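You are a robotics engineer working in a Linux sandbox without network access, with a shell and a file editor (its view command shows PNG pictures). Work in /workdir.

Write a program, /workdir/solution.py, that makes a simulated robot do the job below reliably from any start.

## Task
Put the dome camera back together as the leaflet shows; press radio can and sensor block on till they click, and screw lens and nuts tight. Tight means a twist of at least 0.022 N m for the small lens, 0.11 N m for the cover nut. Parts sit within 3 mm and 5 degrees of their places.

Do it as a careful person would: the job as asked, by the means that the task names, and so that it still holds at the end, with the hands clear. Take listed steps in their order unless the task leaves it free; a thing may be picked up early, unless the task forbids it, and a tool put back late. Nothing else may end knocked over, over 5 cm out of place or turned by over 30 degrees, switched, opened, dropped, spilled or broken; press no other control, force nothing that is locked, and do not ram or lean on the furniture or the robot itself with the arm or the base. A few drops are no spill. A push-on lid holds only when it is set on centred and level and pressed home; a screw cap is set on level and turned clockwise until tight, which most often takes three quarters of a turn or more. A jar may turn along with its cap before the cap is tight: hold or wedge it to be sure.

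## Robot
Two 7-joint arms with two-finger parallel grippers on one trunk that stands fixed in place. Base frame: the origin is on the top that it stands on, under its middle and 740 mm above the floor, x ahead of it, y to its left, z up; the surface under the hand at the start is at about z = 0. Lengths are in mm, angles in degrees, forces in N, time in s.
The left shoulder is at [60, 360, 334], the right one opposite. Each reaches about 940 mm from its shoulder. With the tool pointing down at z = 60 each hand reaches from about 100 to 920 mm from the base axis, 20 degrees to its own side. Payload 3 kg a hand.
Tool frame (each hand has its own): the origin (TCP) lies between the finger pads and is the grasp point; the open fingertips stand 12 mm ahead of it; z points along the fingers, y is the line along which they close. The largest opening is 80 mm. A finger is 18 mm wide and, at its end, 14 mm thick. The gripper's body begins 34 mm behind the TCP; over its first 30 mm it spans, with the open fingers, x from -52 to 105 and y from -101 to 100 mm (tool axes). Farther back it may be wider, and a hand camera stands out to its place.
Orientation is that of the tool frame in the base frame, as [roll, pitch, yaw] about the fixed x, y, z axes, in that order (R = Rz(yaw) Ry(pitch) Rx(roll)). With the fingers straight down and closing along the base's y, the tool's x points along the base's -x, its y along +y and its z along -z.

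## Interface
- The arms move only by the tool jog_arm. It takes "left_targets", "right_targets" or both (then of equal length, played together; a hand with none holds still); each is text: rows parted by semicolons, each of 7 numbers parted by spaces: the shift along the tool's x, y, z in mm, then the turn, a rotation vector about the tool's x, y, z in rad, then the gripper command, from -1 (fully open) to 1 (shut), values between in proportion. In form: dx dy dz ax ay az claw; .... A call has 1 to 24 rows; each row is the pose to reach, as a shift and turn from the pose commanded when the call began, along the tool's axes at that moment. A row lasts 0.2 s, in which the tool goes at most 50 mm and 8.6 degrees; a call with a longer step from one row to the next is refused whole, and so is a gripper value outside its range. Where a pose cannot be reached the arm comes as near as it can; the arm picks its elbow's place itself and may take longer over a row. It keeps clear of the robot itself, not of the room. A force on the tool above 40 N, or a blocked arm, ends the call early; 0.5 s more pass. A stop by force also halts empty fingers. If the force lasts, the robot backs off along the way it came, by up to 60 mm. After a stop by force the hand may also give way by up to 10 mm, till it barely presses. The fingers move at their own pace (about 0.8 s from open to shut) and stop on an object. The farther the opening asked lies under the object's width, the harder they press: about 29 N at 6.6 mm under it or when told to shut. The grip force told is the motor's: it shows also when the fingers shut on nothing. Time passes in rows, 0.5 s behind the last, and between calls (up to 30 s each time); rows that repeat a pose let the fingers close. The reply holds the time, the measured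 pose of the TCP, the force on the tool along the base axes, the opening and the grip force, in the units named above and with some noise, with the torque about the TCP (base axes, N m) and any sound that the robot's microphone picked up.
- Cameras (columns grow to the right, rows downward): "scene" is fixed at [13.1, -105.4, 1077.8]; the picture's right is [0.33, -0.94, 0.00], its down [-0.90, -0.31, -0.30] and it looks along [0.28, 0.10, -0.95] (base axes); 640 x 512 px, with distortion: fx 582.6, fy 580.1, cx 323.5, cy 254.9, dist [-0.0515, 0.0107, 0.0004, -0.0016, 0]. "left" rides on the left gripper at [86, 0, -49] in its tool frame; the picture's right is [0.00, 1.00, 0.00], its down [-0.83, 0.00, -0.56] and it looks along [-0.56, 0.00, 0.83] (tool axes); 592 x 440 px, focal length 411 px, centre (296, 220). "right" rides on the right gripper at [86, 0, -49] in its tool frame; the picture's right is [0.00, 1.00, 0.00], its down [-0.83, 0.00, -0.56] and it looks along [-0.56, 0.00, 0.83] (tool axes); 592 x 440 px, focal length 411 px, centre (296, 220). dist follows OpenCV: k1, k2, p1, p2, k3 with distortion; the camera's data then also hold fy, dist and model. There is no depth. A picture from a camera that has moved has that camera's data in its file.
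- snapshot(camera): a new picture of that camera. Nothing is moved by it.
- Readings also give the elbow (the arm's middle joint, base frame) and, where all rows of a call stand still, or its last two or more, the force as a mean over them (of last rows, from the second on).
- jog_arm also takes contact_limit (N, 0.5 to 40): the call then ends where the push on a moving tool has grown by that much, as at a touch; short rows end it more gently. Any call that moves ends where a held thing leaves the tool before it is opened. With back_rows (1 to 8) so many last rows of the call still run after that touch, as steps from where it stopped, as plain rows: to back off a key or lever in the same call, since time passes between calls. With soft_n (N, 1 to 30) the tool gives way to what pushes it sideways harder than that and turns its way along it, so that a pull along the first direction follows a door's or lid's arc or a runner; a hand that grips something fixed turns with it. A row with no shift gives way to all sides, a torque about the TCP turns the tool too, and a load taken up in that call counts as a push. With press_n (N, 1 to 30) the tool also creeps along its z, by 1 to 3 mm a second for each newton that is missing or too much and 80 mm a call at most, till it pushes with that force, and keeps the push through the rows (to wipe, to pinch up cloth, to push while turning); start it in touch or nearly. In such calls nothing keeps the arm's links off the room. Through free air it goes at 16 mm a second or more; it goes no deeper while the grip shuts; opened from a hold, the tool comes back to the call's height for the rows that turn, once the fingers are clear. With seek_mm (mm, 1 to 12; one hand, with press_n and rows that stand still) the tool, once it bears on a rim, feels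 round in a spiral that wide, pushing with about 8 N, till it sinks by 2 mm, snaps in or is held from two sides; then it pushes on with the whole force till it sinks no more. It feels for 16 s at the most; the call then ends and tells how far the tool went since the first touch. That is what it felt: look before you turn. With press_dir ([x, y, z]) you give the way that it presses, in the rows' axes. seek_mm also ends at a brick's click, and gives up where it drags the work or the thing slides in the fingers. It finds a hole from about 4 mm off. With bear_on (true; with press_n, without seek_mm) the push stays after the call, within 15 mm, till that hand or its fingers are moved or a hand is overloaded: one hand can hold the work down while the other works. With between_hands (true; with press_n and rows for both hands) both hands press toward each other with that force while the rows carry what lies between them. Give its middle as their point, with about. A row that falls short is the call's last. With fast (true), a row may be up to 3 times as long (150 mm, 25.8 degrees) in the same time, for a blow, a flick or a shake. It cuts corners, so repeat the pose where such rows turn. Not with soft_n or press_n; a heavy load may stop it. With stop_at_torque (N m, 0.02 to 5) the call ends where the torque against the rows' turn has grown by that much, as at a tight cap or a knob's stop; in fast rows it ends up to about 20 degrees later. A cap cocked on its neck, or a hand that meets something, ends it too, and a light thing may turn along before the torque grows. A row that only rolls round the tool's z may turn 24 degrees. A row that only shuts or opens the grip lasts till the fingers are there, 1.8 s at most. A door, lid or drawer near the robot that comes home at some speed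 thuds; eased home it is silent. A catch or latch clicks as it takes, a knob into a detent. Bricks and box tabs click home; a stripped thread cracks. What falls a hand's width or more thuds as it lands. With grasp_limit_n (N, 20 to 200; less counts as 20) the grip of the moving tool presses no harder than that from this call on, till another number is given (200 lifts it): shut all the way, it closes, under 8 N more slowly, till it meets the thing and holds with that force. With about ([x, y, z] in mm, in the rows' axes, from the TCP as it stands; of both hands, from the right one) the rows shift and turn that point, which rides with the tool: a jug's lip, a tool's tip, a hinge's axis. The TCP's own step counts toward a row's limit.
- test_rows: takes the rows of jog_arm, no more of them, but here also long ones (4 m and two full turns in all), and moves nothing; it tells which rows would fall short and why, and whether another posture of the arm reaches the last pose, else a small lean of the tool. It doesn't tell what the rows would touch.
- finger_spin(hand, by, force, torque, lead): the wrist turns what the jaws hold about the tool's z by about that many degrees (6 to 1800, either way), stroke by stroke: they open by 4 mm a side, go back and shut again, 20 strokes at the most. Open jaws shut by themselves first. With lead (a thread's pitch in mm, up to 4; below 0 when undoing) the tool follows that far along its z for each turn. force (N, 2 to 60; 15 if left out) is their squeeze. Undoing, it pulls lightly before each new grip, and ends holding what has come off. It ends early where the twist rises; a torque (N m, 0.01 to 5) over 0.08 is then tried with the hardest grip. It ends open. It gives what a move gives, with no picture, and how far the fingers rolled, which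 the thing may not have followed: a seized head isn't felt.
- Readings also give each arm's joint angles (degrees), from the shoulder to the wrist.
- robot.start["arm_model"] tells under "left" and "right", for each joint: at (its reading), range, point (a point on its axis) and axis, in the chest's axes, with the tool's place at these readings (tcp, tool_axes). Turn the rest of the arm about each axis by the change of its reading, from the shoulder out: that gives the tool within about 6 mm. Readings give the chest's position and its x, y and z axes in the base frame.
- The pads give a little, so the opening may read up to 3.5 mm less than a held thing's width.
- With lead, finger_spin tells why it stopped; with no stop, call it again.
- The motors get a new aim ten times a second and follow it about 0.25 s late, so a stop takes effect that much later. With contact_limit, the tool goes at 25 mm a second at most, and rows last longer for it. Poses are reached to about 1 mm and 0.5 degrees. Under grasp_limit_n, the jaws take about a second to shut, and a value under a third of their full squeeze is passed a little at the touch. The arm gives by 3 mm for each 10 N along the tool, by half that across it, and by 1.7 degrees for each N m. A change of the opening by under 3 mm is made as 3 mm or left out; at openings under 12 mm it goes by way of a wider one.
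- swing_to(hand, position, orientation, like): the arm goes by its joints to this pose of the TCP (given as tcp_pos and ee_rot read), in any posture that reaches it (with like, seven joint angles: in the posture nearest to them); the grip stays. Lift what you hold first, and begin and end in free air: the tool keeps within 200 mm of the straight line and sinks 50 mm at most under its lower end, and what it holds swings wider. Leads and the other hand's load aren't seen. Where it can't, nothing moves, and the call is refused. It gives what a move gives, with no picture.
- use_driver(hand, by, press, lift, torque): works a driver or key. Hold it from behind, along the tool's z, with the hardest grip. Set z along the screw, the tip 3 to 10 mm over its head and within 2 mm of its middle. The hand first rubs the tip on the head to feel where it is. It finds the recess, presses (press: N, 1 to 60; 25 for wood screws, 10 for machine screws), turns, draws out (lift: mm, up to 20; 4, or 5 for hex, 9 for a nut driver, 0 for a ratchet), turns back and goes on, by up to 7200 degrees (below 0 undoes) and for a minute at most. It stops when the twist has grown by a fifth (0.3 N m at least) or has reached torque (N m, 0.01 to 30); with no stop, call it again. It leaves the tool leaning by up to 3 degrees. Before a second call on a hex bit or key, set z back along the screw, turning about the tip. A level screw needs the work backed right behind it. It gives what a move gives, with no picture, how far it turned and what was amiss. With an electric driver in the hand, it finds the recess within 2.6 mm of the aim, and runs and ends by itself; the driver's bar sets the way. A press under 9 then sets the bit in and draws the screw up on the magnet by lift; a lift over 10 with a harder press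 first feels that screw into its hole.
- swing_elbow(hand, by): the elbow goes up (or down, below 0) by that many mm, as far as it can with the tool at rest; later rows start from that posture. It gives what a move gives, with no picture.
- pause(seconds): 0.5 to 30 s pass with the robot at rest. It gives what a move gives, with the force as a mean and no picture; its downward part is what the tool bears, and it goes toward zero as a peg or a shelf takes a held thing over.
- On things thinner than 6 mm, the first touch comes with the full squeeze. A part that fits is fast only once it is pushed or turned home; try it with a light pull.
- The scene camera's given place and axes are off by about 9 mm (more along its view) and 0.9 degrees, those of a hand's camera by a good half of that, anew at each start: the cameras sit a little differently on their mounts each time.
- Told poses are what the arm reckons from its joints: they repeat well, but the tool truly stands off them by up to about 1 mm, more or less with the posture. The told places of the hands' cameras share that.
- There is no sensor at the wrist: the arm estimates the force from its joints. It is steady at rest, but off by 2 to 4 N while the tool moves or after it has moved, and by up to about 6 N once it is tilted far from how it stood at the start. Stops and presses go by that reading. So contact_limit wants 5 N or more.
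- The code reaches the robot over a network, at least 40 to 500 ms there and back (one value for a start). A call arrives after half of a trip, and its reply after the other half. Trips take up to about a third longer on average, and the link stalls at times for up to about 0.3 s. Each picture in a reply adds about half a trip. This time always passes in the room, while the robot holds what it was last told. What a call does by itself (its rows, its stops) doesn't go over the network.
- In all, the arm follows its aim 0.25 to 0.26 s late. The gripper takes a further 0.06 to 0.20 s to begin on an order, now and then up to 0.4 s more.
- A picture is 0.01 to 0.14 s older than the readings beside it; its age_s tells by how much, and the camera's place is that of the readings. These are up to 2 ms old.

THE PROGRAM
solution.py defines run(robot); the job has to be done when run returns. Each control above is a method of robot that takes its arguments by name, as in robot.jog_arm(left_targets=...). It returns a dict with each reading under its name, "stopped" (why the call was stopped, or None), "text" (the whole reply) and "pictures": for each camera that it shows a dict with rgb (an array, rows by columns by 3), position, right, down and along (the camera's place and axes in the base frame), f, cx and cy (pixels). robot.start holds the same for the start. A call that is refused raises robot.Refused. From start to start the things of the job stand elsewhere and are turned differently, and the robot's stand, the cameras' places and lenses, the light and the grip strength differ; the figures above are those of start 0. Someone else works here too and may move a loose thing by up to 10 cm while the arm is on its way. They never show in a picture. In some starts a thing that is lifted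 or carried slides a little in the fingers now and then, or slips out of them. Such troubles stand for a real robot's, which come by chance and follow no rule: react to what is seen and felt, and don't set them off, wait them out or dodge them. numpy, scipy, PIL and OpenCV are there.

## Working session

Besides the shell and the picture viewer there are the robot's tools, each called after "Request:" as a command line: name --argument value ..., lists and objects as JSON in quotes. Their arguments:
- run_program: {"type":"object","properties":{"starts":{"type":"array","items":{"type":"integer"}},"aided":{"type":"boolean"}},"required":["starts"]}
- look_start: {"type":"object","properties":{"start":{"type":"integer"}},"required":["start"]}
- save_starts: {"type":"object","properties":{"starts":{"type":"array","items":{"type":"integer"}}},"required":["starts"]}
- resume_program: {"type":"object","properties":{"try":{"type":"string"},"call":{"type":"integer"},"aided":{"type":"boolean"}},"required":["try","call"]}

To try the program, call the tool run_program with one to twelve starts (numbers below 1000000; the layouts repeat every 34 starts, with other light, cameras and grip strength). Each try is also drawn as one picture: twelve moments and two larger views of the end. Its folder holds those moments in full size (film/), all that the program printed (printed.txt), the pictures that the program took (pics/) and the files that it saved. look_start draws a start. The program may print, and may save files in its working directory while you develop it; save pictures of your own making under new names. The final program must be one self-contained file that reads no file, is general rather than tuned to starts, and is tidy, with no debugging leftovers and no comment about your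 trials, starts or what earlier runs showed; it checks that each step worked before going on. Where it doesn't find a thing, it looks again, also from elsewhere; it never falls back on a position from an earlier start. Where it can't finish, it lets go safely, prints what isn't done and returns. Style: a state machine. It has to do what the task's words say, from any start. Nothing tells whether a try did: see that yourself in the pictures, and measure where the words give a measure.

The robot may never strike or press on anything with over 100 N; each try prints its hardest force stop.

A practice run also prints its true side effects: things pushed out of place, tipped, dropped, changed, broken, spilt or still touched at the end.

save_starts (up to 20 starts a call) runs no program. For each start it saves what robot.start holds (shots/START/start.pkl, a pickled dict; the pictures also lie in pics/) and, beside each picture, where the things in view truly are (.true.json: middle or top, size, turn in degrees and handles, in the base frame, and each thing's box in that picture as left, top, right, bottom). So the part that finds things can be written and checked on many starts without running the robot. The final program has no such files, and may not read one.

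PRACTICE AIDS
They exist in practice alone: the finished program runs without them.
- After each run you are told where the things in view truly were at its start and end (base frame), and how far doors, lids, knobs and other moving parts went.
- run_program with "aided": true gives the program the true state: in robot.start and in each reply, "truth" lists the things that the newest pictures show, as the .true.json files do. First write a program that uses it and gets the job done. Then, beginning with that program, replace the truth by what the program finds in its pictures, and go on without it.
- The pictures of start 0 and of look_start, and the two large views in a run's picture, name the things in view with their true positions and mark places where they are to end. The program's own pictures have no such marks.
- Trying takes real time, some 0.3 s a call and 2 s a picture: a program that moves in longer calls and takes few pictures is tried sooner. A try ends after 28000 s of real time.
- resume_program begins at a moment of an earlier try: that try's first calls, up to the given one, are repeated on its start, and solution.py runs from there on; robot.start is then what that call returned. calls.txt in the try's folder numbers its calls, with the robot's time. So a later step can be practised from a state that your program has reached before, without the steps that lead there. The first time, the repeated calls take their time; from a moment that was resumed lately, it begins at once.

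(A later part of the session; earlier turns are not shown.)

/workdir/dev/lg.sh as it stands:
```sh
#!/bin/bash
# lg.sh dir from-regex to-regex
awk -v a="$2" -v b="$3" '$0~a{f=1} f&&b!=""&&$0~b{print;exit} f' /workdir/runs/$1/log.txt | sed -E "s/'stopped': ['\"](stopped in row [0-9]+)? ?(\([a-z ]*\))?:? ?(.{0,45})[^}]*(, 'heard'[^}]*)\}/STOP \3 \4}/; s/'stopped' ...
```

```bash
cd /workdir/dev; for s in 4 9 23 2; do echo == $s; grep -n -i "setback\|^STATE.*plan\|PLAN" ../runs/020_start$s/log.txt | grep -i -B1 setback | cut -c1-230 | head -50; done
```

```text
== 4
284:  plan ('right', True, 87, 12.7, 45, array([293.62, 330.43,  32.5 ]), array([ 0.,  0., -1.]), 23, array([360.67, -54.84,  38.5 ]), array([ 0.,  0., -1.]))
293:  SETBACK the fingers did not close on the brass spacer
--
762:  plan ('left', True, 35, 28, 12, array([ 309.5, -189.5,   22.8]), array([ 0.,  0., -1.]), 14, array([299.53, -55.2 ,  73.87]), array([ 0.,  0., -1.]))
780:  SETBACK the lens hood does not sit in the fingers as it should
--
818:  plan ('left', True, 35, 28, 12, array([ 309.27, -189.6 ,   22.8 ]), array([ 0.,  0., -1.]), 14, array([299.53, -55.2 ,  73.87]), array([ 0.,  0., -1.]))
836:  SETBACK the lens hood does not sit in the fingers as it should
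--
1085:  plan ('right', True, 244, 19.8, 193, array([ 242.26, -390.45,   24.5 ]), array([ 0.,  0., -1.]), 24, array([360.91, -55.14,  72.47]), array([ 0.,  0., -1.]))
1096:  SETBACK the fingers did not close on the cover nut
--
1123:  plan ('right', True, 264, 19.8, 211, array([ 101.2 , -199.13,   20.99]), array([ 0.,  0., -1.]), 24, array([360.91, -55.14,  72.47]), array([ 0.,  0., -1.]))
1134:  SETBACK the fingers did not close on the cover nut
--
1240:  plan ('right', True, 266, 19.8, 214, array([ 100.87, -201.91,   16.51]), array([ 0.,  0., -1.]), 24, array([264.66,  -5.84,  72.47]), array([ 0.,  0., -1.]))
1249:  SETBACK the fingers did not close on the cover nut
1262:  plan ('right', True, 238, 19.8, 204, array([ 243.74, -391.07,   24.5 ]), array([ 0.,  0., -1.]), 13, array([264.66,  -5.84,  72.47]), array([ 0.,  0., -1.]))
1276:  SETBACK the right arm fell short
--
1303:  plan ('right', True, 243, 19.8, 193, array([ 242.66, -390.24,   24.5 ]), array([ 0.,  0., -1.]), 23, array([264.66,  -5.84,  72.47]), array([ 0.,  0., -1.]))
1312:  SETBACK the fingers did not close on the cover nut
--
1342:  plan ('right', True, 242, 19.8, 192, array([ 243.58, -388.7 ,   24.5 ]), array([ 0.,  0., -1.]), 23, array([264.66,  -5.84,  72.47]), array([ 0.,  0., -1.]))
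1351:  SETBACK the fingers did not close on the cover nut
--
1381:  plan ('right', True, 245, 19.8, 194, array([ 243.24, -391.13,   27.13]), array([ 0.,  0., -1.]), 24, array([264.66,  -5.84,  72.47]), array([ 0.,  0., -1.]))
1390:  SETBACK the fingers did not close on the cover nut
1403:  plan ('right', True, 305, 19.8, 271, array([ 243.58, -390.84,   24.5 ]), array([ 0.,  0., -1.]), 13, array([264.66,  -5.84,  72.47]), array([ 0.,  0., -1.]))
1417:  SETBACK the right arm fell short
--
1446:  plan ('right', True, 314, 19.8, 266, array([ 242.08, -390.39,   24.5 ]), array([ 0.,  0., -1.]), 22, array([264.66,  -5.84,  72.47]), array([ 0.,  0., -1.]))
1455:  SETBACK the fingers did not close on the cover nut
--
1485:  plan ('right', True, 543, 19.8, 493, array([ 242.63, -389.93,   24.5 ]), array([ 0.,  0., -1.]), 23, array([264.66,  -5.84,  72.47]), array([ 0.,  0., -1.]))
1494:  SETBACK the fingers did not close on the cover nut
--
1524:  plan ('right', True, 545, 19.8, 494, array([ 243.31, -390.97,   27.18]), array([ 0.,  0., -1.]), 23, array([264.66,  -5.84,  72.47]), array([ 0.,  0., -1.]))
1533:  SETBACK the fingers did not close on the cover nut
--
1675:  plan ('right', True, 376, 19.8, 212, array([ 100.21, -199.6 ,   19.63]), array([ 0.,  0., -1.]), 99, array([ 272.16, -111.35,   72.47]), array([ 0.,  0., -1.]))
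1684:  SETBACK the fingers did not close on the cover nut
== 9
98:  plan ('right', True, 32, 27.5, 2, array([ 465.36, -115.95,   25.7 ]), array([ 0.,  0., -1.]), 18, array([262.33, -56.34,  31.7 ]), array([ 0.,  0., -1.]))
106:  SETBACK the fingers did not close on the loudspeaker
--
1062:  plan ('right', True, 251, 19.8, 200, array([ 232.41, -322.97,   24.5 ]), array([ 0.,  0., -1.]), 23, array([362.3 , -55.15,  72.55]), array([ 0.,  0., -1.]))
1071:  SETBACK the fingers did not close on the cover nut
--
1225:  plan ('left', True, 305, 19.8, 271, array([ 231.91, -323.5 ,   24.5 ]), array([ 0.,  0., -1.]), 9, array([ 266.68, -106.29,   72.55]), array([ 0.,  0., -1.]))
1228:  SETBACK the left arm finds no free way
1237:  plan ('left', True, 316, 19.8, 282, array([ 231.9 , -323.46,   24.5 ]), array([ 0.,  0., -1.]), 9, array([ 266.68, -106.29,   72.55]), array([ 0.,  0., -1.]))
1240:  SETBACK the left arm finds no free way
--
1273:  plan ('right', True, 362, 19.8, 199, array([ 233.05, -323.11,   24.5 ]), array([ 0.,  0., -1.]), 98, array([ 266.68, -106.29,   72.55]), array([ 0.,  0., -1.]))
1282:  SETBACK the fingers did not close on the cover nut
--
1312:  plan ('right', True, 362, 19.8, 199, array([ 232.87, -322.8 ,   24.5 ]), array([ 0.,  0., -1.]), 98, array([ 266.68, -106.29,   72.55]), array([ 0.,  0., -1.]))
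1321:  SETBACK the fingers did not close on the cover nut
--
1351:  plan ('right', True, 362, 19.8, 200, array([ 232.63, -322.95,   24.49]), array([ 0.,  0., -1.]), 98, array([ 266.68, -106.29,   72.55]), array([ 0.,  0., -1.]))
1360:  SETBACK the fingers did not close on the cover nut
1380:  plan ('right', True, 452, 19.8, 305, array([ 232.62, -323.09,   24.49]), array([ 0.,  0., -1.]), 88, array([ 266.68, -106.29,   72.55]), array([ 0.,  0., -1.]))
1394:  SETBACK the right arm fell short
--
1421:  plan ('right', True, 431, 19.8, 270, array([ 232.8 , -323.36,   24.5 ]), array([ 0.,  0., -1.]), 97, array([ 266.68, -106.29,   72.55]), array([ 0.,  0., -1.]))
1430:  SETBACK the fingers did not close on the cover nut
1443:  plan ('right', True, 456, 19.8, 309, array([ 232.1 , -323.53,   24.5 ]), array([ 0.,  0., -1.]), 88, array([ 266.68, -106.29,   72.55]), array([ 0.,  0., -1.]))
1457:  SETBACK the right arm fell short
--
1475:  plan ('right', True, 453, 19.8, 314, array([ 232.37, -323.  ,   24.5 ]), array([ 0.,  0., -1.]), 82, array([ 266.68, -106.29,   72.55]), array([ 0.,  0., -1.]))
1485:  SETBACK the right arm fell short
1495:  plan ('right', True, 456, 19.8, 310, array([ 231.68, -323.48,   24.5 ]), array([ 0.,  0., -1.]), 87, array([ 266.68, -106.29,   72.55]), array([ 0.,  0., -1.]))
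1509:  SETBACK the right arm fell short
== 23
148:  plan ('left', False, 527, np.float64(30.0), 310, array([175.85, 322.18,  17.72]), array([-0.2 ,  0.04, -0.98]), 127, array([428.37,  43.2 ,  24.37]), array([-0.  , -0.74, -0.67]))
155:  SETBACK the left arm fell short
--
884:  plan ('left', True, 35, 28, 12, array([ 310.2, -190.9,   22.8]), array([ 0.,  0., -1.]), 14, array([301.6 , -57.74,  73.83]), array([ 0.,  0., -1.]))
902:  SETBACK the lens hood does not sit in the fingers as it should
920:  plan None
921:  SETBACK no grasp fits the lens hood
934:  plan None
935:  SETBACK no grasp fits the lens hood
948:  plan None
949:  SETBACK no grasp fits the lens hood
962:  plan None
963:  SETBACK no grasp fits the lens hood
976:  plan None
977:  SETBACK no grasp fits the lens hood
982:  SETBACK the right arm finds no free way
986:  SETBACK the right arm finds no free way
990:  SETBACK the right arm finds no free way
994:  SETBACK the right arm finds no free way
== 2
149:  plan ('left', False, 130, np.float64(32.6), 53, array([ 183.14, -163.11,   21.9 ]), array([ 0.,  0., -1.]), 31, array([477.32, -70.45,  26.53]), array([-0.1 , -0.  , -0.99]))
157:  SETBACK the fingers met something beside the desiccant block
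--
272:  plan ('right', False, 107, np.float64(19.0), 58, array([193.62, 275.74,  26.17]), array([-0.31,  0.27, -0.91]), 20, array([367.47,  71.95,  26.16]), array([-0.2 , -0.35, -0.91]))
295:  SETBACK the right arm was stopped: stopped (right hand): the held thing left the tool; the commanded pose is now the measured one
--
487:  plan ('left', False, 501, np.float64(16.5), 194, array([175.18, 218.03,  17.19]), array([-0.38, -0.15, -0.91]), 152, array([ 471.54, -104.22,   23.78]), array([ 0.37,  0.64, -0.67]))
496:  SETBACK the fingers did not close on the brass spacer
--
831:  plan ('right', False, 329, np.float64(12.7), 50, array([469.88, -62.88,  21.48]), array([ 0.,  0., -1.]), 18, array([466.11, -57.48,  22.38]), array([ 0.,  0., -1.]))
841:  SETBACK the right hand was stopped: stopped in row 3 (right hand): the held thing left the tool; the commanded pose is now the measured one
```

```bash
cd /workdir/dev; cat ed.py; FULL=1 W=260 ./lg.sh 020_start23 "CHOOSE .lens hood" "" | head -120
```

```text
def sub(f,a,b,n=1):
    f='/workdir/src/'+f; s=open(f).read(); assert s.count(a)>=1,(f,a)
    assert n==0 or s.count(a)==n,(f,a,s.count(a)); open(f,'w').write(s.replace(a,b))
def between(f,a,b,new):
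    f='/workdir/src/'+f; s=open(f).read(); i=s.index(a); j=s.index(b,i+1); open(f,'w').write(s[:i]+new+s[j:])
CHOOSE [lens hood] real 1092
INSPECT [lens hood] real 1092
  #565 979.0 swing l  p[ 321.9 -212.3  110.1] r[179.7, -21.9, 120.2] F[-0.1, 2.3, 1.6] T[-0.47, -0.23, 0.25] g80.0/0.1 
  PIC v088
  identify lens hood 1 [ 310.19 -191.25    8.  ] y0.0 t0.0 1.22
  recognised True lens hood [ 310.19 -191.25    8.  ] y0.0 t0.0 1.22
  plan ('left', True, 47, 28, 17, ([ 310.19, -191.25,   22.8 ]), ([ 0.,  0., -1.]), 18, ([301.6 , -57.74,  73.83]), ([ 0.,  0., -1.]))
APPROACH [lens hood] real 1097
  #568 984.1 swing l  p[ 310.3 -191.6   93.5] r[179.9, 0.0, 135.2] F[-0.1, 1.2, 1.2] T[-0.06, 0.06, 0.21] g80.0/0.2 
  PIC v089
  recognised True lens hood [ 310.2 -190.9    8. ] y0.0 t0.0 0.78
  plan ('left', True, 35, 28, 12, ([ 310.2, -190.9,   22.8]), ([ 0.,  0., -1.]), 14, ([301.6 , -57.74,  73.83]), ([ 0.,  0., -1.]))
PICK [lens hood] real 1101
  #571 987.4 jog_a l  p[ 310.1 -191.1   94.7] r[-179.8, 0.1, 135.1] F[-0.5, 1.0, 1.2] T[-0.01, -0.15, 0.26] g38.2/0.0 
  #572 988.9 jog_a l  p[ 310.8 -190.9   49.2] r[-179.8, 0.1, 135.1] F[-1.8, 0.7, 2.3] T[0.01, -0.27, 0.3] g38.2/0.0 
  #573 990.8 jog_a l {cl: 6.0} p[ 310.2 -190.9   28.1] r[179.7, -0.1, 134.6] F[-1.7, 1.0, 2.2] T[-0.16, -0.06, 0.34] g38.2/0.0 
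  #574 991.9 jog_a l {cl: 6.0} p[ 310.3 -190.9   23.4] r[179.7, -0.1, 135.1] F[-1.3, 0.4, 1.8] T[-0.13, -0.23, 0.18] g38.2/0.0 
  #576 994.2 jog_a l  p[ 310.2 -190.7   23.4] r[-179.8, 0.1, 135.1] F[-1.2, 0.4, 1.8] T[-0.09, -0.22, 0.25] g32.2/0.1 
  #577 995.3 jog_a l {'grasp_limit_n': 200} p[ 310.2 -190.7   23.4] r[-179.8, 0.1, 135.1] F[-1.1, 0.5, 1.8] T[-0.09, -0.21, 0.25] g27.1/0.1 
  #578 996.6 jog_a l  p[ 310.3 -190.7   33.5] r[-179.8, 0.1, 135.1] F[-1.2, 1.2, 0.4] T[-0.07, -0.12, 0.01] g27.1/0.0 
  #579 997.9 jog_a l  p[ 310.2 -190.6   99.4] r[-179.8, 0.1, 135.1] F[-1.0, -0.3, 0.6] T[0.06, -0.08, 0.21] g27.1/0.0 
CARRY [lens hood] real 1110
  #580 999.5 swing l  p[302.3 -58.2  99. ] r[-179.7, 0.1, 137.0] F[1.7, 1.6, 2.0] T[-0.1, -0.08, 0.17] g27.1/0.0 
ALIGN [lens hood] real 1112
  #581 1000.5 jog_a l  p[301.3 -58.6  95.7] r[179.7, -0.2, 136.9] F[0.4, 1.8, 2.8] T[-0.03, -0.08, 0.16] g27.1/0.2 
  PIC v090
   held False d [0. 0. 0.] sup 0.30 n155
  SETBACK the lens hood does not sit in the fingers as it should
RECOVER [lens hood] real 1114
  PIC v091
   held False d [0. 0. 0.] sup 0.29 n156
  #586 1004.7 jog_a l  p[301.4 -58.6  95.8] r[179.8, -0.2, 136.9] F[0.3, 1.8, 2.7] T[0.01, -0.09, 0.17] g34.2/0.1 
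  #587 1006.0 jog_a l  p[301.3 -58.3 107.7] r[179.8, -0.2, 136.9] F[0.0, 2.7, 1.1] T[-0.27, -0.03, 0.1] g34.2/0.1 
  #588 1007.5 jog_a l  p[301.3 -58.4 107.6] r[179.8, -0.2, 136.9] F[0.0, 2.7, 1.0] T[-0.27, 0.0, 0.09] g80.0/0.2 
INSPECT [lens hood] real 1118
  #589 1009.2 swing l  p[313.  -79.7 110.9] r[-180.0, -21.8, 119.9] F[1.2, 1.3, 0.9] T[-0.26, 0.03, 0.25] g80.0/0.0 
  PIC v092
  identify lens hood 1 [271.63 -47.03  22.89] y-5.3 t94.2 0.93
  #592 1014.5 swing l  p[257.8 -52.3 122. ] r[-180.0, 0.1, -180.0] F[-0.5, 0.9, 0.1] T[-0.06, -0.13, 0.18] g80.0/0.0 
  PIC v093
  identify lens hood 2 [269.36 -47.98  26.6 ] y1.7 t92.8 0.82
  recognised True lens hood [269.36 -47.98  26.6 ] y1.7 t92.8 0.82
  plan None
  SETBACK no grasp fits the lens hood
RECOVER [lens hood] real 1130
CHOOSE [lens hood] real 1130
INSPECT [lens hood] real 1130
  #595 1021.2 swing l  p[290.5 -64.7 123.8] r[180.0, -22.1, 149.8] F[-0.7, 0.0, 2.1] T[-0.11, -0.25, 0.26] g80.0/0.0 
  PIC v094
  identify lens hood 1 [260.53 -56.72  10.47] y10.1 t10.1 0.93
  #598 1026.8 swing l  p[248.7 -65.9 114.5] r[180.0, 0.2, -149.8] F[-0.3, 2.5, 1.7] T[-0.23, -0.1, 0.11] g80.0/0.0 
  PIC v095
  identify lens hood 2 [261.36 -59.27  27.41] y-170.9 t172.2 0.98
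  recognised True lens hood [261.36 -59.27  27.41] y-170.9 t172.2 0.98
  plan None
  SETBACK no grasp fits the lens hood
RECOVER [lens hood] real 1150
CHOOSE [lens hood] real 1150
INSPECT [lens hood] real 1150
  #601 1038.5 swing l  p[281.2 -71.9 121.1] r[-180.0, -22.2, 150.2] F[-0.3, 0.3, 1.9] T[-0.17, -0.15, 0.13] g80.0/0.1 
  PIC v096
  identify lens hood 1 [254.54 -63.5   20.86] y96.6 t70.5 0.86
  #604 1043.9 swing l  p[245.4 -70.9 121.9] r[-179.8, 0.0, -149.7] F[-0.1, 1.8, 1.8] T[-0.04, -0.09, 0.19] g80.0/0.1 
  PIC v097
  identify lens hood 2 [261.21 -59.8   21.38] y158.0 t177.6 0.61
  recognised True lens hood [261.21 -59.8   21.38] y158.0 t177.6 0.61
  plan None
  SETBACK no grasp fits the lens hood
RECOVER [lens hood] real 1168
CHOOSE [lens hood] real 1168
INSPECT [lens hood] real 1168
  #607 1055.5 swing l  p[277.6 207.4 838.7] r[-179.8, 34.9, 145.2] F[-1.7, 4.1, 1.6] T[-0.33, -0.11, 0.1] g80.0/0.1 
   via [148. -46.  -3.  87.  17. 107.  28.] from [ 34. -40.   0.  85.   1. 100.  -1.] to [144.  31. -23. 119. -11.  75. -23.]
  #608 1059.9 swing r  p[-130.3 -288.4  836. ] r[150.2, 21.8, -58.1] F[0.4, 2.1, 1.1] T[-0.32, 0.18, 0.66] g79.6/0.0 
  #609 1062.9 swing r  p[-108.7   36.8   91.9] r[180.0, -48.0, -30.2] F[-0.8, -0.9, 2.6] T[-0.03, -0.19, 0.3] g79.6/0.1 
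  PIC v098
  identify lens hood 1 [-58.9   -1.19  15.02] y-171.3 t100.0 0.91
  identify lens hood 1 [-58.89  -1.15  15.04] y-171.2 t99.7 0.92
  recognised True lens hood [-58.89  -1.15  15.04] y-171.2 t99.7 0.92
  plan None
  SETBACK no grasp fits the lens hood
RECOVER [lens hood] real 1185
  #612 1070.1 jog_a r  p[-109.    36.8   96.4] r[-180.0, -47.9, -30.2] F[-1.4, -0.8, 2.6] T[0.04, -0.05, 0.25] g79.6/0.0 
CHOOSE [lens hood] real 1188
INSPECT [lens hood] real 1188
   via [140.  21. -11. 125. -28.  72. -23.] from [140.  30. -18. 119. -13.  76. -22.] to [138.  21.  -8. 133. -35.  66. -23.]
  #613 1071.7 swing r  p[-144.2   33.3  127. ] r[-175.7, -45.8, -12.7] F[-2.1, -2.8, 2.9] T[0.07, -0.11, 0.21] g79.6/0.0 
  #614 1072.8 swing r  p[-122.1    1.7   92.1] r[-179.7, -48.1, 0.0] F[-2.1, -1.9, 3.4] T[-0.15, 0.09, 0.33] g79.6/0.0 
  PIC v099
  identify lens hood 1 [-69.15  25.33  13.93] y-124.2 t83.3 0.71
  identify lens hood 1 [-82.45  12.97  13.41] y-165.4 t90.3 0.71
  recognised True lens hood [-82.45  12.97  13.41] y-165.4 t90.3 0.71
  plan None
  SETBACK no grasp fits the lens hood
RECOVER [lens hood] real 1196
  #617 1079.2 jog_a r  p[-122.2    2.    95.8] r[-179.8, -48.1, 0.0] F[-0.9, -2.2, 3.4] T[0.11, 0.11, 0.28] g79.6/0.1 
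CHOOSE [lens hood] real 1198
INSPECT [lens hood] real 1198
  SETBACK the right arm finds no free way
RECOVER [lens hood] real 1199
CHOOSE [lens hood] real 1199
INSPECT [lens hood] real 1199
  SETBACK the right arm finds no free way
RECOVER [lens hood] real 1200
CHOOSE [lens hood] real 1200
INSPECT [lens hood] real 1200
  SETBACK the right arm finds no free way
RECOVER [lens hood] real 1200
CHOOSE [lens hood] real 1200
INSPECT [lens hood] real 1200
  SETBACK the right arm finds no free way
```

```bash
cd /workdir/dev; for r in 020_start4 020_start9 018_start4 018_start14 018_start22 011_start4; do echo == $r; awk '/^PICK .lens hood/{f=1;n=0} f{n++; if(n>5&&n<16)print; if(n>=16)f=0}' ../runs/$r/log.txt | sed -E "s/ r\[[^]]*\]//; s/ T\[[^]]*\]//" | grep -v "pause\|^[A-Z]" | cut -c1-170; done; grep -l "lens hood" ../runs/*/log.txt; grep -h -A12 '"lens hood"' ../shots/0/pics/*scene*.true.json | head -30
```

```text
== 020_start4
  #491 928.9 jog_a l  p[ 309.1 -189.3   23.1] F[-0.4, -1.3, -1.2] g32.2/0.1 
  #492 930.3 jog_a l {'grasp_limit_n': 200} p[ 309.1 -189.2   23.2] F[-0.2, -0.8, -0.8] g25.2/2.1 
  #493 932.4 jog_a l  p[ 309.3 -189.4   32.8] F[1.2, -1.3, -0.5] g28.1/0.0 
  #494 934.0 jog_a l  p[ 309.2 -188.8   98.8] F[-0.7, 0.0, -2.0] g28.1/0.0 
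  #495 935.8 swing l  p[298.9 -54.1  99.2] F[0.5, -1.2, -1.3] g28.1/0.1 
  #496 936.9 jog_a l  p[299.4 -55.3  95.4] F[1.0, -1.9, -1.9] g28.1/0.1 
  #526 992.6 jog_a l  p[ 309.4 -189.2   22.3] F[1.2, 0.7, -1.3] g32.2/0.1 
  #527 994.0 jog_a l {'grasp_limit_n': 200} p[ 309.4 -189.3   22.4] F[1.2, 0.8, -1.3] g25.0/2.0 
  #528 996.0 jog_a l  p[ 309.3 -189.3   32.4] F[0.0, 0.1, -0.6] g28.1/0.1 
  #529 997.5 jog_a l  p[ 309.4 -189.2   98.8] F[0.3, -1.4, -1.5] g28.1/0.0 
  #530 999.5 swing l  p[298.9 -54.2  98.6] F[0.2, -1.1, -1.8] g28.1/0.1 
  #531 1000.5 jog_a l  p[299.1 -55.1  95.7] F[-0.4, 0.2, 0.1] g28.1/0.1 
  #559 1046.6 jog_a l  p[ 308.7 -190.    23.1] F[-0.6, -0.4, -0.6] g32.0/0.0 
  #560 1047.9 jog_a l {'grasp_limit_n': 200} p[ 309.  -189.7   23.1] F[-0.6, 0.8, -0.6] g27.2/0.3 
  #561 1049.3 jog_a l  p[ 308.7 -189.7   33.7] F[0.4, 1.0, -2.8] g27.2/0.3 
  #562 1050.8 jog_a l  p[ 308.7 -189.1   98.4] F[-0.4, 0.1, 0.0] g27.2/0.5 
  #563 1052.8 swing l  p[298.6 -54.4  99.2] F[0.1, -0.4, -0.8] g27.2/0.7 
  #564 1053.8 jog_a l  p[300.  -54.8  95.6] F[0.6, -0.5, 1.4] g27.2/0.7 
== 020_start9
  #544 844.6 jog_a r  p[ 501.5 -334.1   23. ] F[1.9, 1.3, 0.2] g31.6/0.1 
  #545 845.5 jog_a r {'grasp_limit_n': 200} p[ 501.5 -334.1   23. ] F[1.8, 1.1, 0.3] g27.2/1.4 
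  #546 846.7 jog_a r  p[ 501.  -333.9   32.8] F[1.1, 1.3, -1.8] g27.2/1.2 
  #547 847.9 jog_a r  p[ 500.9 -334.2   99.4] F[2.5, -0.2, -0.4] g27.2/1.6 
  #548 850.0 swing r  p[301.  -56.1  98.3] F[2.4, 0.5, -0.1] g27.2/1.4 
  #549 850.8 jog_a r  p[300.1 -56.3  96.3] F[1.6, -0.1, 0.1] g27.2/1.3 
== 018_start4
== 018_start14
  #461 834.2 jog_a l  p[317.8   8.   22.9] F[-1.8, -0.1, 0.2] g32.5/0.0 {'head pan, tilt': [-21.7, 64.1]}
  #462 835.4 jog_a l {'grasp_limit_n': 200} p[317.8   8.   22.9] F[-1.8, -0.4, 0.1] g26.5/0.3 {'head pan, tilt': [-21.7, 64.1]}
  #463 836.7 jog_a l  p[317.7   8.   33.5] F[-2.5, -0.6, -0.7] g26.5/1.0 {'head pan, tilt': [-21.7, 64.1]}
  #464 838.1 jog_a l  p[317.2   7.8  99. ] F[-1.9, -1.5, -0.7] g26.5/0.9 {'head pan, tilt': [-21.7, 64.1]}
  #465 839.5 swing l  p[ 294.5 -104.    99.2] F[-0.9, 0.8, -0.6] g26.5/0.9 {'head pan, tilt': [-21.7, 64.1]}
  #466 840.5 jog_a l  p[ 295.4 -104.5   96. ] F[-0.5, 0.8, 0.5] g26.7/0.8 {'head pan, tilt': [-21.7, 64.1]}
== 018_start22
  #476 801.2 jog_a r  p[ 518.3 -314.3   22.7] F[-0.8, -1.2, -0.8] g32.4/0.1 
  #477 802.3 jog_a r {'grasp_limit_n': 200} p[ 518.3 -314.3   22.7] F[-0.5, -1.4, -0.7] g26.8/0.7 
  #478 803.6 jog_a r  p[ 518.2 -314.2   32.9] F[-1.8, -2.0, -1.8] g26.8/1.1 
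  #479 804.8 jog_a r  p[ 517.6 -314.8   98.7] F[1.1, -3.9, 0.1] g26.8/0.5 
  #480 807.0 swing r  p[299.1 -57.5  99.5] F[-0.5, -0.3, -0.5] g26.8/0.3 
  #481 807.9 jog_a r  p[301.1 -56.9  95.1] F[0.9, -1.0, -0.8] g26.8/0.7 
== 011_start4
../runs/012_start1/log.txt
../runs/014_start1/log.txt
../runs/015_start1/log.txt
../runs/016_start1/log.txt
../runs/017_start1/log.txt
../runs/018_start1/log.txt
../runs/018_start14/log.txt
../runs/018_start22/log.txt
../runs/020_start23/log.txt
../runs/020_start4/log.txt
../runs/020_start9/log.txt
{"time_s": 0.0, "things": [{"name": "power board", "centre": [230.0, 241.0, 17.0], "size": [48.0, 30.0, 13.0], "yaw": -82.0, "tilt": 10, "foot_top_z": [8.0, 27.0], "box": [185, 249, 213, 269]}, {"name": "desiccant block", "centre": [184.0, 299.0, 12.0], "size": [18.0, 30.0, 12.0], "yaw": -134.0, "tilt": 23, "foot_top_z": [0.0, 24.0], "box": [151, 264, 171, 280]}, {"name": "small loudspeaker", "centre": [429.0, 120.0, 14.0], "size": [27.0, 27.0, 12.0], "yaw": -167.0, "tilt": 0, "foot_top_z": [8.0, 20.0], "box": [288, 182, 303, 197]}, {"name": "brass spacer", "centre": [302.0, 171.0, 18.0], "size": [13.0, 13.0, 20.0], "yaw": 96.0, "tilt": 0, "foot_top_z": [8.0, 28.0], "box": [243, 233, 251, 242]}, {"name": "brass spacer", "centre": [167.0, 206.0, 10.0], "size": [13.0, 13.0, 20.0], "yaw": -107.0, "tilt": 0, "foot_top_z": [0.0, 20.0], "box": [198, 292, 207, 301]}, {"name": "brass spacer", "centre": [211.0, 405.0, 18.0], "size": [13.0, 13.0, 20.0], "yaw": -118.0, "tilt": 0, "foot_top_z": [8.0, 28.0], "box": [112, 235, 122, 245]}, {"name": "camera mainboard", "centre": [339.0, 300.0, 20.0], "size": [114.0, 118.0, 11.0], "yaw": -90.0, "tilt": 0, "foot_top_z": [15.0, 26.0], "box": [157, 174, 217, 232]}, {"name": "infrared ring", "centre": [245.0, -90.0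, 18.0], "size": [42.0, 42.0, 6.0], "yaw": -90.0, "tilt": 0, "foot_top_z": [15.0, 21.0], "box": [354, 299, 378, 321]}, {"name": "lens hood", "centre": [323.0, -125.0, 13.0], "size": [28.0, 28.0, 9.0], "yaw": -152.0, "tilt": 0, "foot_top_z": [8.0, 17.0], "box": [388, 271, 404, 286]}, {"name": "black liner", "centre": [385.0, -100.0, 20.0], "size": [58.0, 58.0, 23.0], "yaw": -90.0, "tilt": 0, "foot_top_z": [8.0, 31.0], "box": [378, 229, 410, 261]}, {"name": "clear bubble", "centre": [470.0, -100.0, 27.0], "size": [60.0, 60.0, 39.0], "yaw": -90.0, "tilt": 0, "foot_top_z": [8.0, 47.0], "box": [392, 192, 422, 222]}, {"name": "dome cover", "centre": [419.0, -295.0, 30.0], "size": [156.0, 156.0, 44.0], "yaw": 45.0, "tilt": 0, "foot_top_z": [8.0, 52.0], "box": [456, 219, 542, 303]}, {"name": "radio can", "centre": [501.0, 24.0, 14.0], "size": [18.0, 12.0, 13.0], "yaw": -3.0, "tilt": 0, "foot_top_z": [8.0, 21.0], "box": [348, 167, 358, 179]}, {"name": "sensor block", "centre": [487.0, 196.0, 19.0], "size": [28.0, 28.0, 21.0], "yaw": -16.0, "tilt": 0, "foot_top_z": [8.0, 29.0], "box": [260, 143, 280, 163]}, {"name": "small lens", "centre": [397.0, 387.0, 17.0], "size": [18.0, 18.0, 18.0], "yaw": 159.0, "tilt": 0, "foot_top_z": [8.0, 26.0], "box": [160, 156, 171, 167]}, {"name": "cover nut", "centre": [127.0, -86.0, 7.0], "size": [20.0, 19.0, 14.0], "yaw": -65.0, "tilt": 0, "foot_top_z": [0.0, 14.0], "box": [337, 364, 348, 376]}]}
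```

```bash
cd /workdir/dev; for r in 012_start1 014_start1 015_start1 016_start1 017_start1 018_start1; do echo == $r; awk '/^PICK .lens hood/{f=1;n=0} /^CHOOSE/{f=0} f{n++; if(n>5&&n<34)print}' ../runs/$r/log.txt | sed -E "s/ r\[[^]]*\]//; s/ T\[[^]]*\]//" | grep -v "pause\|^[A-Z]" | cut -c1-150 | head -24; done
```

```text
== 012_start1
== 014_start1
== 015_start1
  #480 909.3 jog_a l  p[ 309.9 -398.    22.3] F[-0.8, 1.0, 1.6] g14.7/30.3 
  SETBACK the fingers did not close on the lens hood
  #481 910.3 jog_a l  p[ 309.9 -398.    22.3] F[-0.7, 0.9, 1.4] g25.3/2.1 
  #482 911.8 jog_a l  p[ 309.4 -398.2   96.8] F[-1.5, -0.1, 0.9] g24.6/0.1 
  #483 913.0 jog_a l  p[ 309.3 -398.2   96.6] F[-1.7, -0.1, 0.8] g80.0/0.0 
  #484 913.9 jog_a r  p[ 276.8 -208.3  839.6] F[-1.2, -1.0, -3.2] g80.0/0.0 
  #485 914.7 jog_a r  p[ 276.8 -208.3  839.6] F[-1.1, -1.0, -3.1] g80.0/0.0 
  #499 941.0 jog_a l  p[ 308.8 -397.8   22.5] F[-1.4, 1.8, 1.3] g14.6/30.6 
  SETBACK the fingers did not close on the lens hood
  #500 942.0 jog_a l  p[ 308.8 -397.8   22.5] F[-1.4, 1.7, 1.4] g25.4/2.0 
  #501 943.0 jog_a l  p[ 308.4 -398.2   96.7] F[-0.4, 1.7, 0.3] g24.2/0.0 
  #502 944.4 jog_a l  p[ 308.6 -398.    96.6] F[0.1, 1.5, 1.6] g79.7/0.1 
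  #503 945.2 jog_a r  p[ 276.7 -208.1  840.3] F[-1.2, 0.1, -1.2] g80.0/0.1 
  #504 946.0 jog_a r  p[ 276.7 -208.1  840.3] F[-1.2, 0.2, -1.3] g80.0/0.1 
  #518 972.5 jog_a l  p[ 307.8 -397.1   22.8] F[-1.0, 0.2, 0.4] g14.6/30.8 
  SETBACK the fingers did not close on the lens hood
== 016_start1
  #334 534.3 jog_a l  p[ 310.1 -399.    23.1] F[-0.1, 1.1, 1.7] g28.2/0.1 
  UNDER 0 28 28.2 0.0
  #336 536.5 jog_a l  p[ 310.1 -399.    23.1] F[-0.2, 1.2, 1.7] g36.2/0.0 
  #337 537.5 jog_a l  p[ 310.1 -399.    23.3] F[-0.4, 1.6, 2.5] g25.3/1.9 
  UNDER 1 27 28.2 0.1
  PIC v003
  #341 540.8 jog_a l  p[ 310.1 -399.    23.2] F[-0.2, 1.4, 1.7] g36.2/0.1 
  #342 542.2 jog_a l  p[ 310.2 -399.2   23.5] F[-0.4, 1.0, 2.1] g25.0/2.3 
  UNDER 2 26 25.0 1.5
  #344 544.5 jog_a l  p[ 309.5 -398.7   23.2] F[0.3, 1.2, 0.9] g35.8/0.1 
  #345 545.5 jog_a l  p[ 309.5 -398.7   23.3] F[0.3, 1.5, 1.1] g24.6/1.5 
  UNDER 4 24 24.6 2.2
  PIC v004
  #349 548.9 jog_a l  p[ 309.5 -398.7   23.2] F[0.2, 1.3, 0.7] g35.5/0.1 
  #350 550.1 jog_a l  p[ 309.5 -398.7   23.2] F[0.2, 1.3, 0.8] g21.3/5.9 
  UNDER 8 20 21.3 5.3
  PIC v005
  #354 553.6 jog_a l  p[ 309.5 -398.7   23.2] F[0.3, 1.3, 0.7] g36.3/0.1 
  #355 554.6 jog_a l  p[ 309.7 -398.8   91.6] F[-1.4, 1.2, 0.1] g36.3/0.2 
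  #356 555.8 jog_a l  p[ 309.7 -399.1   92. ] F[-1.7, 1.1, 0.1] g79.8/0.1 
== 017_start1
  #501 841.5 jog_a l  p[ 309.5 -398.4   22.3] F[-0.2, 0.6, 1.7] g32.5/0.1 
  #502 842.5 jog_a l  p[ 309.6 -398.4   22.4] F[-0.2, 0.6, 1.8] g26.9/1.3 
  #503 843.8 jog_a l  p[ 310.  -398.7   32. ] F[-0.9, 1.2, 0.7] g27.0/1.4 
  #504 845.1 jog_a l  p[ 310.6 -398.3   98.2] F[-0.2, 1.3, 0.7] g27.0/1.4 
  #505 847.0 swing l  p[ 346.1 -385.5  446. ] F[-0.6, 1.2, -0.6] g27.0/1.7 
  #506 849.6 swing l  p[ 299.3 -154.7   99.7] F[-1.0, 1.0, 1.7] g27.0/1.0 
  #507 850.4 jog_a l  p[ 299.  -155.6   94. ] F[-1.0, 1.5, 2.3] g27.0/2.0 
  PIC v020
   fit lens hood d [0.   0.01 0.25] [ 0. -0. -0.] [ 298.58 -155.69   79.69] y-36.9 t0.2 sup 0.62 n159
   fit lens hood d [-0.    0.02 -1.23] [ 0. -0. -0.] [ 298.59 -155.69   79.68] y-36.9 t0.2 sup 0.62 n159
   fit lens hood d [ 0.   -0.02 -0.28] [-0. -0. -0.] [ 298.56 -155.66   77.22] y-36.9 t0.2 sup 0.30 n163
   fit lens hood d [-0.    0.08 -0.61] [0. 0. 0.] [ 298.64 -155.72   76.05] y-36.9 t0.2 sup 0.24 n166
   fit lens hood d [ 0.   -0.    0.05] [ 0. -0. -0.] [ 298.57 -155.66   73.89] y-36.9 t0.2 sup 0.18 n170
   fit lens hood d [0.   0.02 1.45] [ 0. -0. -0.] [ 298.59 -155.66   71.  ] y-36.9 t0.2 sup 0.30 n177
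   fit small lens d [ 0.21 -0.04  0.  ] [ 0.  0. -0.] [ 298.8  -155.43   52.62] y-157.0 t0.0 sup 0.70 n80
  #510 852.6 jog_a l  p[ 299.  -154.8   90.3] F[-1.6, 2.0, 2.4] g27.0/1.8 
  #512 854.5 jog_a l  p[ 298.6 -155.8   88.2] F[-1.6, 2.3, 2.2] g27.0/1.8 
  #514 857.8 jog_a l {'contact_limit': 6.0} p[ 299.7 -155.8   71.4] F[-2.2, 1.9, 2.1] g27.0/1.5 {'stopped': "stopped in row 8 (left hand): the force o
  TOUCH height -2.0628189776598873
== 018_start1
  #525 876.6 jog_a l  p[ 311.6 -398.1   22.8] F[-1.0, 0.2, 2.3] g32.3/0.1 
  #526 877.8 jog_a l {'grasp_limit_n': 200} p[ 311.5 -398.1   22.9] F[-1.2, 0.2, 2.6] g26.9/1.5 
  #527 879.0 jog_a l  p[ 310.6 -399.2   31.7] F[0.5, 1.6, 0.3] g26.9/1.1 
  #528 880.2 jog_a l  p[ 311.2 -398.7   99.4] F[-1.0, 0.7, -0.3] g26.9/1.6 
   via [64. 35.  5. 96. -5. 47. 15.] from [ 65.  70.  16.  42. -16.  69. -24.] to [ 65.  24.   0. 124.  -0.  32.  34.]
  #529 882.7 swing l  p[ 320.8 -276.2  148.6] F[-1.8, 0.3, 0.8] g26.9/1.3 
  #530 884.4 swing l  p[ 301.5 -151.1   99.6] F[0.4, 0.4, 1.2] g26.9/1.5 
  #531 885.2 jog_a l  p[ 300.4 -151.1   96.1] F[0.6, 0.7, 2.4] g26.9/0.8 
  PIC v083
   held True d [-0.    0.06 -0.34] sup 0.50 n156
   sight mainboard True d [ 0.27 -0.17] 0.3 sup 0.84 n216
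  #534 887.7 jog_a l  p[ 300.5 -152.2   90.3] F[0.7, 2.0, 3.0] g26.9/1.2 
  #536 889.6 jog_a l  p[ 300.9 -151.2   87.2] F[-0.2, 0.8, 2.6] g26.9/0.9 
  #538 892.9 jog_a l {'contact_limit': 6.0} p[ 301.  -151.1   73.9] F[-0.4, 0.9, 4.0] g27.4/2.9 
   sink True height 0.3
  #539 893.9 jog_a l  p[ 300.8 -151.3   72.8] F[-0.7, 0.9, 2.5] g34.4/0.0 
  #540 895.1 jog_a l  p[ 300.8 -150.9   84.9] F[0.2, 2.1, 0.1] g34.4/0.0 
  #541 896.0 jog_a l  p[ 300.6 -150.8   94.4] F[-0.9, 1.8, -0.8] g34.4/0.1 
  #542 897.1 jog_a l  p[ 300.6 -150.8   94.1] F[-0.8, 1.8, -0.8] g79.7/0.0 
```

```bash
cd /workdir/dev; awk 'NR>=455' ../runs/020_start2/log.txt | grep -v "^  #\|PIC\|via\|loose" | sed 's/array//g; s/np.float64//g' | cut -c1-210 | head -150
```

```text
   sight dome base d [ 0.14 -0.3 ] -0.0 sup 0.60 n674 at [300.81 -54.25   8.  ] y0.3 t0.0
   found [ 0.32 -0.23  0.  ] y-0.0 t0.0 0.9 [([265.0, -5.0, 24.0], 38.0, 0, [14.0, 34.0])]
CHOOSE [brass spacer] real 567
INSPECT [brass spacer] real 567
  identify brass spacer 1 [165.31 217.54   5.92] y77.3 t75.9 1.14
  identify brass spacer 2 [164.65 217.78   5.81] y76.3 t87.3 0.99
  recognised True brass spacer [164.65 217.78   5.81] y76.3 t87.3 0.99
  plan ('left', False, 506, (16.5), 208, ([175.31, 217.41,  17.95]), ([-0.38, -0.14, -0.91]), 149, ([ 471.49, -104.3 ,   23.75]), ([ 0.37,  0.64, -0.67]))
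APPROACH [brass spacer] real 579
  !! swing_to it found no way there; nothing moved
  !! swing_to it found no way there; nothing moved
  !! swing_to it found no way there; nothing moved
  recognised True brass spacer [164.5  218.12   5.69] y77.8 t90.3 0.91
  plan ('left', False, 501, (16.5), 194, ([175.18, 218.03,  17.19]), ([-0.38, -0.15, -0.91]), 152, ([ 471.54, -104.22,   23.78]), ([ 0.37,  0.64, -0.67]))
  SETBACK the fingers did not close on the brass spacer
RECOVER [brass spacer] real 594
CHOOSE [brass spacer] real 597
INSPECT [brass spacer] real 597
  identify brass spacer 1 [165.13 217.61   6.46] y77.7 t78.3 1.01
  identify brass spacer 2 [164.85 217.75   5.78] y91.8 t90.1 0.94
  recognised True brass spacer [164.85 217.75   5.78] y91.8 t90.1 0.94
  plan ('right', False, 447, (16.5), 49, ([172.85, 219.44,  14.82]), ([-0.2 ,  0.06, -0.98]), 48, ([466.73, -57.91,  23.39]), ([ 0.18,  0.1 , -0.98]))
APPROACH [brass spacer] real 613
  recognised True brass spacer [164.81 217.97   5.99] y91.0 t90.4 0.96
  plan ('right', False, 443, (16.5), 38, ([172.84, 219.54,  14.98]), ([-0.2 ,  0.07, -0.98]), 56, ([466.73, -57.91,  23.43]), ([ 0.18,  0.1 , -0.98]))
CARRY [brass spacer] real 627
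SET_DOWN [brass spacer] real 631
   bare True
INSPECT [brass spacer] real 640
  identify brass spacer 1 [472.92 -54.94  17.  ] y-74.5 t98.3 1.07
  identify brass spacer 2 [455.24 -65.54  13.88] y129.1 t89.3 0.98
  recognised True brass spacer [455.24 -65.54  13.88] y129.1 t89.3 0.98
  plan ('right', False, 318, (12.7), 32, ([465.5 , -59.33,  22.01]), ([ 0.,  0., -1.]), 26, ([466.11, -57.48,  22.38]), ([ 0.,  0., -1.]))
APPROACH [brass spacer] real 649
  recognised True brass spacer [455.5  -65.58  13.57] y129.6 t89.6 1.07
  plan ('right', False, 310, (12.7), 31, ([465.72, -59.29,  21.66]), ([ 0.,  0., -1.]), 19, ([466.11, -57.48,  22.33]), ([ 0.,  0., -1.]))
CARRY [brass spacer] real 661
SET_DOWN [brass spacer] real 662
   bare True
INSPECT [brass spacer] real 671
  identify brass spacer 1 [472.99 -53.74  17.59] y-76.2 t99.6 1.14
  identify brass spacer 2 [455.34 -64.18  14.15] y111.9 t90.2 1.0
  recognised True brass spacer [455.34 -64.18  14.15] y111.9 t90.2 1.0
  plan ('right', False, 317, (12.7), 30, ([465.64, -58.02,  22.11]), ([ 0.,  0., -1.]), 27, ([466.11, -57.48,  22.24]), ([-0., -0., -1.]))
APPROACH [brass spacer] real 680
  recognised True brass spacer [455.58 -64.21  13.48] y111.7 t90.1 1.06
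  plan ('right', False, 309, (12.7), 30, ([465.9 , -58.08,  21.45]), ([ 0.,  0., -1.]), 19, ([466.11, -57.48,  22.24]), ([-0., -0., -1.]))
CARRY [brass spacer] real 692
SET_DOWN [brass spacer] real 693
   bare True
INSPECT [brass spacer] real 701
  identify brass spacer 1 [473.86 -53.53  17.38] y-64.7 t104.5 1.08
  identify brass spacer 2 [456.48 -63.98  13.58] y112.1 t89.7 0.99
  recognised True brass spacer [456.48 -63.98  13.58] y112.1 t89.7 0.99
  plan ('right', False, 327, (12.7), 40, ([466.75, -57.78,  21.63]), ([ 0.,  0., -1.]), 27, ([466.11, -57.48,  22.28]), ([-0.,  0., -1.]))
APPROACH [brass spacer] real 709
  recognised True brass spacer [456.65 -63.93  13.24] y112.1 t89.8 1.1
  plan ('right', False, 316, (12.7), 37, ([466.92, -57.73,  21.28]), ([ 0.,  0., -1.]), 19, ([466.11, -57.48,  22.26]), ([-0.,  0., -1.]))
CARRY [brass spacer] real 721
SET_DOWN [brass spacer] real 722
   bare True
INSPECT [brass spacer] real 732
  identify brass spacer 1 [472.54 -53.6   17.31] y-22.0 t98.8 1.05
  identify brass spacer 2 [454.96 -64.2   14.33] y113.8 t88.5 0.97
  recognised True brass spacer [454.96 -64.2   14.33] y113.8 t88.5 0.97
  plan ('right', False, 328, (12.7), 34, ([465.25, -58.02,  21.64]), ([ 0.,  0., -1.]), 34, ([466.11, -57.48,  21.56]), ([ 0., -0., -1.]))
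APPROACH [brass spacer] real 740
  recognised True brass spacer [455.09 -64.15  14.  ] y114.0 t89.5 1.08
  plan ('right', False, 301, (12.7), 23, ([465.36, -57.94,  22.12]), ([ 0.,  0., -1.]), 18, ([466.11, -57.48,  22.36]), ([-0.,  0., -1.]))
CARRY [brass spacer] real 753
SET_DOWN [brass spacer] real 754
   bare True
INSPECT [brass spacer] real 762
  identify brass spacer 1 [456.6  -64.16  13.95] y79.8 t81.3 1.14
  identify brass spacer 2 [455.83 -64.31  13.77] y128.9 t88.9 1.01
  recognised True brass spacer [455.83 -64.31  13.77] y128.9 t88.9 1.01
  plan ('right', False, 309, (12.7), 29, ([466.13, -58.16,  21.99]), ([ 0.,  0., -1.]), 20, ([466.11, -57.48,  22.46]), ([ 0.,  0., -1.]))
APPROACH [brass spacer] real 770
  recognised True brass spacer [456.15 -64.31  13.02] y129.1 t89.7 1.11
  plan ('right', False, 296, (12.7), 27, ([466.43, -58.11,  22.08]), ([ 0.,  0., -1.]), 9, ([466.11, -57.48,  23.3 ]), ([ 0., -0., -1.]))
CARRY [brass spacer] real 782
SET_DOWN [brass spacer] real 783
   bare True
INSPECT [brass spacer] real 793
  identify brass spacer 1 [474.15 -53.16  17.92] y-65.0 t105.3 1.0
  identify brass spacer 2 [457.09 -63.16  12.99] y111.0 t82.9 0.95
  recognised True brass spacer [457.09 -63.16  12.99] y111.0 t82.9 0.95
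  plan ('right', False, 321, (12.7), 39, ([467.4 , -57.22,  21.48]), ([ 0.,  0., -1.]), 23, ([466.09, -57.48,  22.67]), ([-0.,  0., -1.]))
APPROACH [brass spacer] real 802
  recognised True brass spacer [456.66 -63.64  12.67] y112.0 t89.2 1.12
  plan ('right', False, 299, (12.7), 31, ([466.94, -57.45,  21.83]), ([ 0.,  0., -1.]), 8, ([466.11, -57.48,  23.39]), ([-0.,  0., -1.]))
CARRY [brass spacer] real 815
SET_DOWN [brass spacer] real 815
   bare True
INSPECT [brass spacer] real 827
  identify brass spacer 1 [473.8  -53.57  13.42] y-59.4 t98.7 1.02
  identify brass spacer 2 [455.59 -64.29  14.17] y121.2 t90.6 0.96
  recognised True brass spacer [455.59 -64.29  14.17] y121.2 t90.6 0.96
  plan ('right', False, 318, (12.7), 33, ([465.86, -58.09,  22.05]), ([ 0.,  0., -1.]), 26, ([466.11, -57.48,  22.38]), ([ 0., -0., -1.]))
APPROACH [brass spacer] real 836
  recognised True brass spacer [455.83 -64.36  13.22] y121.1 t90.0 1.07
  plan ('right', False, 313, (12.7), 34, ([466.1 , -58.17,  21.23]), ([ 0.,  0., -1.]), 19, ([466.11, -57.48,  22.31]), ([ 0., -0., -1.]))
CARRY [brass spacer] real 849
SET_DOWN [brass spacer] real 849
   bare True
INSPECT [brass spacer] real 860
  identify brass spacer 1 [460.1  -68.99  14.12] y90.5 t80.4 1.13
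  identify brass spacer 2 [459.55 -69.29  13.44] y128.8 t87.9 1.04
  recognised True brass spacer [459.55 -69.29  13.44] y128.8 t87.9 1.04
  plan ('right', False, 333, (12.7), 51, ([469.75, -62.99,  21.89]), ([ 0.,  0., -1.]), 23, ([466.11, -57.48,  22.69]), ([ 0., -0., -1.]))
APPROACH [brass spacer] real 869
  recognised True brass spacer [459.73 -69.29  13.36] y129.4 t89.4 1.09
  plan ('right', False, 329, (12.7), 50, ([469.88, -62.88,  21.48]), ([ 0.,  0., -1.]), 18, ([466.11, -57.48,  22.38]), ([ 0.,  0., -1.]))
  SETBACK the right hand was stopped: stopped in row 3 (right hand): the held thing left the tool; the commanded pose is now the measured one
RECOVER [brass spacer] real 882
INSPECT [brass spacer] real 885
  identify brass spacer 1 [464.15 -75.34  14.15] y108.4 t81.6 1.16
  identify brass spacer 2 [463.67 -75.82  14.6 ] y127.5 t91.0 1.03
  recognised True brass spacer [463.67 -75.82  14.6 ] y127.5 t91.0 1.03
  plan ('right', False, 382, (12.7), 62, ([471.71, -69.66,  23.2 ]), ([ 0.17,  0.13, -0.98]), 50, ([464.49, -58.41,  23.24]), ([ 0.18,  0.1 , -0.98]))
APPROACH [brass spacer] real 894
  recognised True brass spacer [463.84 -75.83  14.34] y127.7 t90.6 1.01
  plan ('right', False, 381, (12.7), 63, ([471.85, -69.64,  23.02]), ([ 0.16,  0.13, -0.98]), 49, ([464.49, -58.41,  23.18]), ([ 0.18,  0.1 , -0.98]))
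CARRY [brass spacer] real 907
SET_DOWN [brass spacer] real 908
   bare True
INSPECT [brass spacer] real 917
  identify brass spacer 1 [474.13 -53.83  17.44] y-75.4 t105.1 0.99
  identify brass spacer 2 [456.58 -64.42  13.8 ] y114.1 t88.0 0.98
  recognised True brass spacer [456.58 -64.42  13.8 ] y114.1 t88.0 0.98
  plan ('right', False, 337, (12.7), 45, ([466.83, -58.21,  21.22]), ([ 0.,  0., -1.]), 33, ([466.11, -57.48,  21.67]), ([ 0.,  0., -1.]))
APPROACH [brass spacer] real 926
  recognised True brass spacer [456.51 -64.44  14.02] y113.6 t90.9 1.08
  plan ('right', False, 308, (12.7), 30, ([466.82, -58.3 ,  21.83]), ([ 0.,  0., -1.]), 18, ([466.11, -57.48,  22.38]), ([ 0.,  0., -1.]))
CARRY [brass spacer] real 938
SET_DOWN [brass spacer] real 939
   bare True
INSPECT [brass spacer] real 948
  identify brass spacer 1 [474.37 -53.35  16.67] y-76.6 t103.5 1.12
  identify brass spacer 2 [456.65 -63.64  13.88] y136.3 t89.3 0.99
  recognised True brass spacer [456.65 -63.64  13.88] y136.3 t89.3 0.99
  plan ('right', False, 320, (12.7), 33, ([467.02, -57.6 ,  22.02]), ([ 0.,  0., -1.]), 27, ([466.11, -57.48,  22.25]), ([ 0., -0., -1.]))
APPROACH [brass spacer] real 956
  recognised True brass spacer [456.81 -63.75  14.04] y137.1 t89.8 1.08
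  plan ('right', False, 309, (12.7), 29, ([467.09, -57.55,  22.09]), ([ 0.,  0., -1.]), 20, ([466.11, -57.48,  22.16]), ([ 0., -0., -1.]))
CARRY [brass spacer] real 967
SET_DOWN [brass spacer] real 968
   bare True
```

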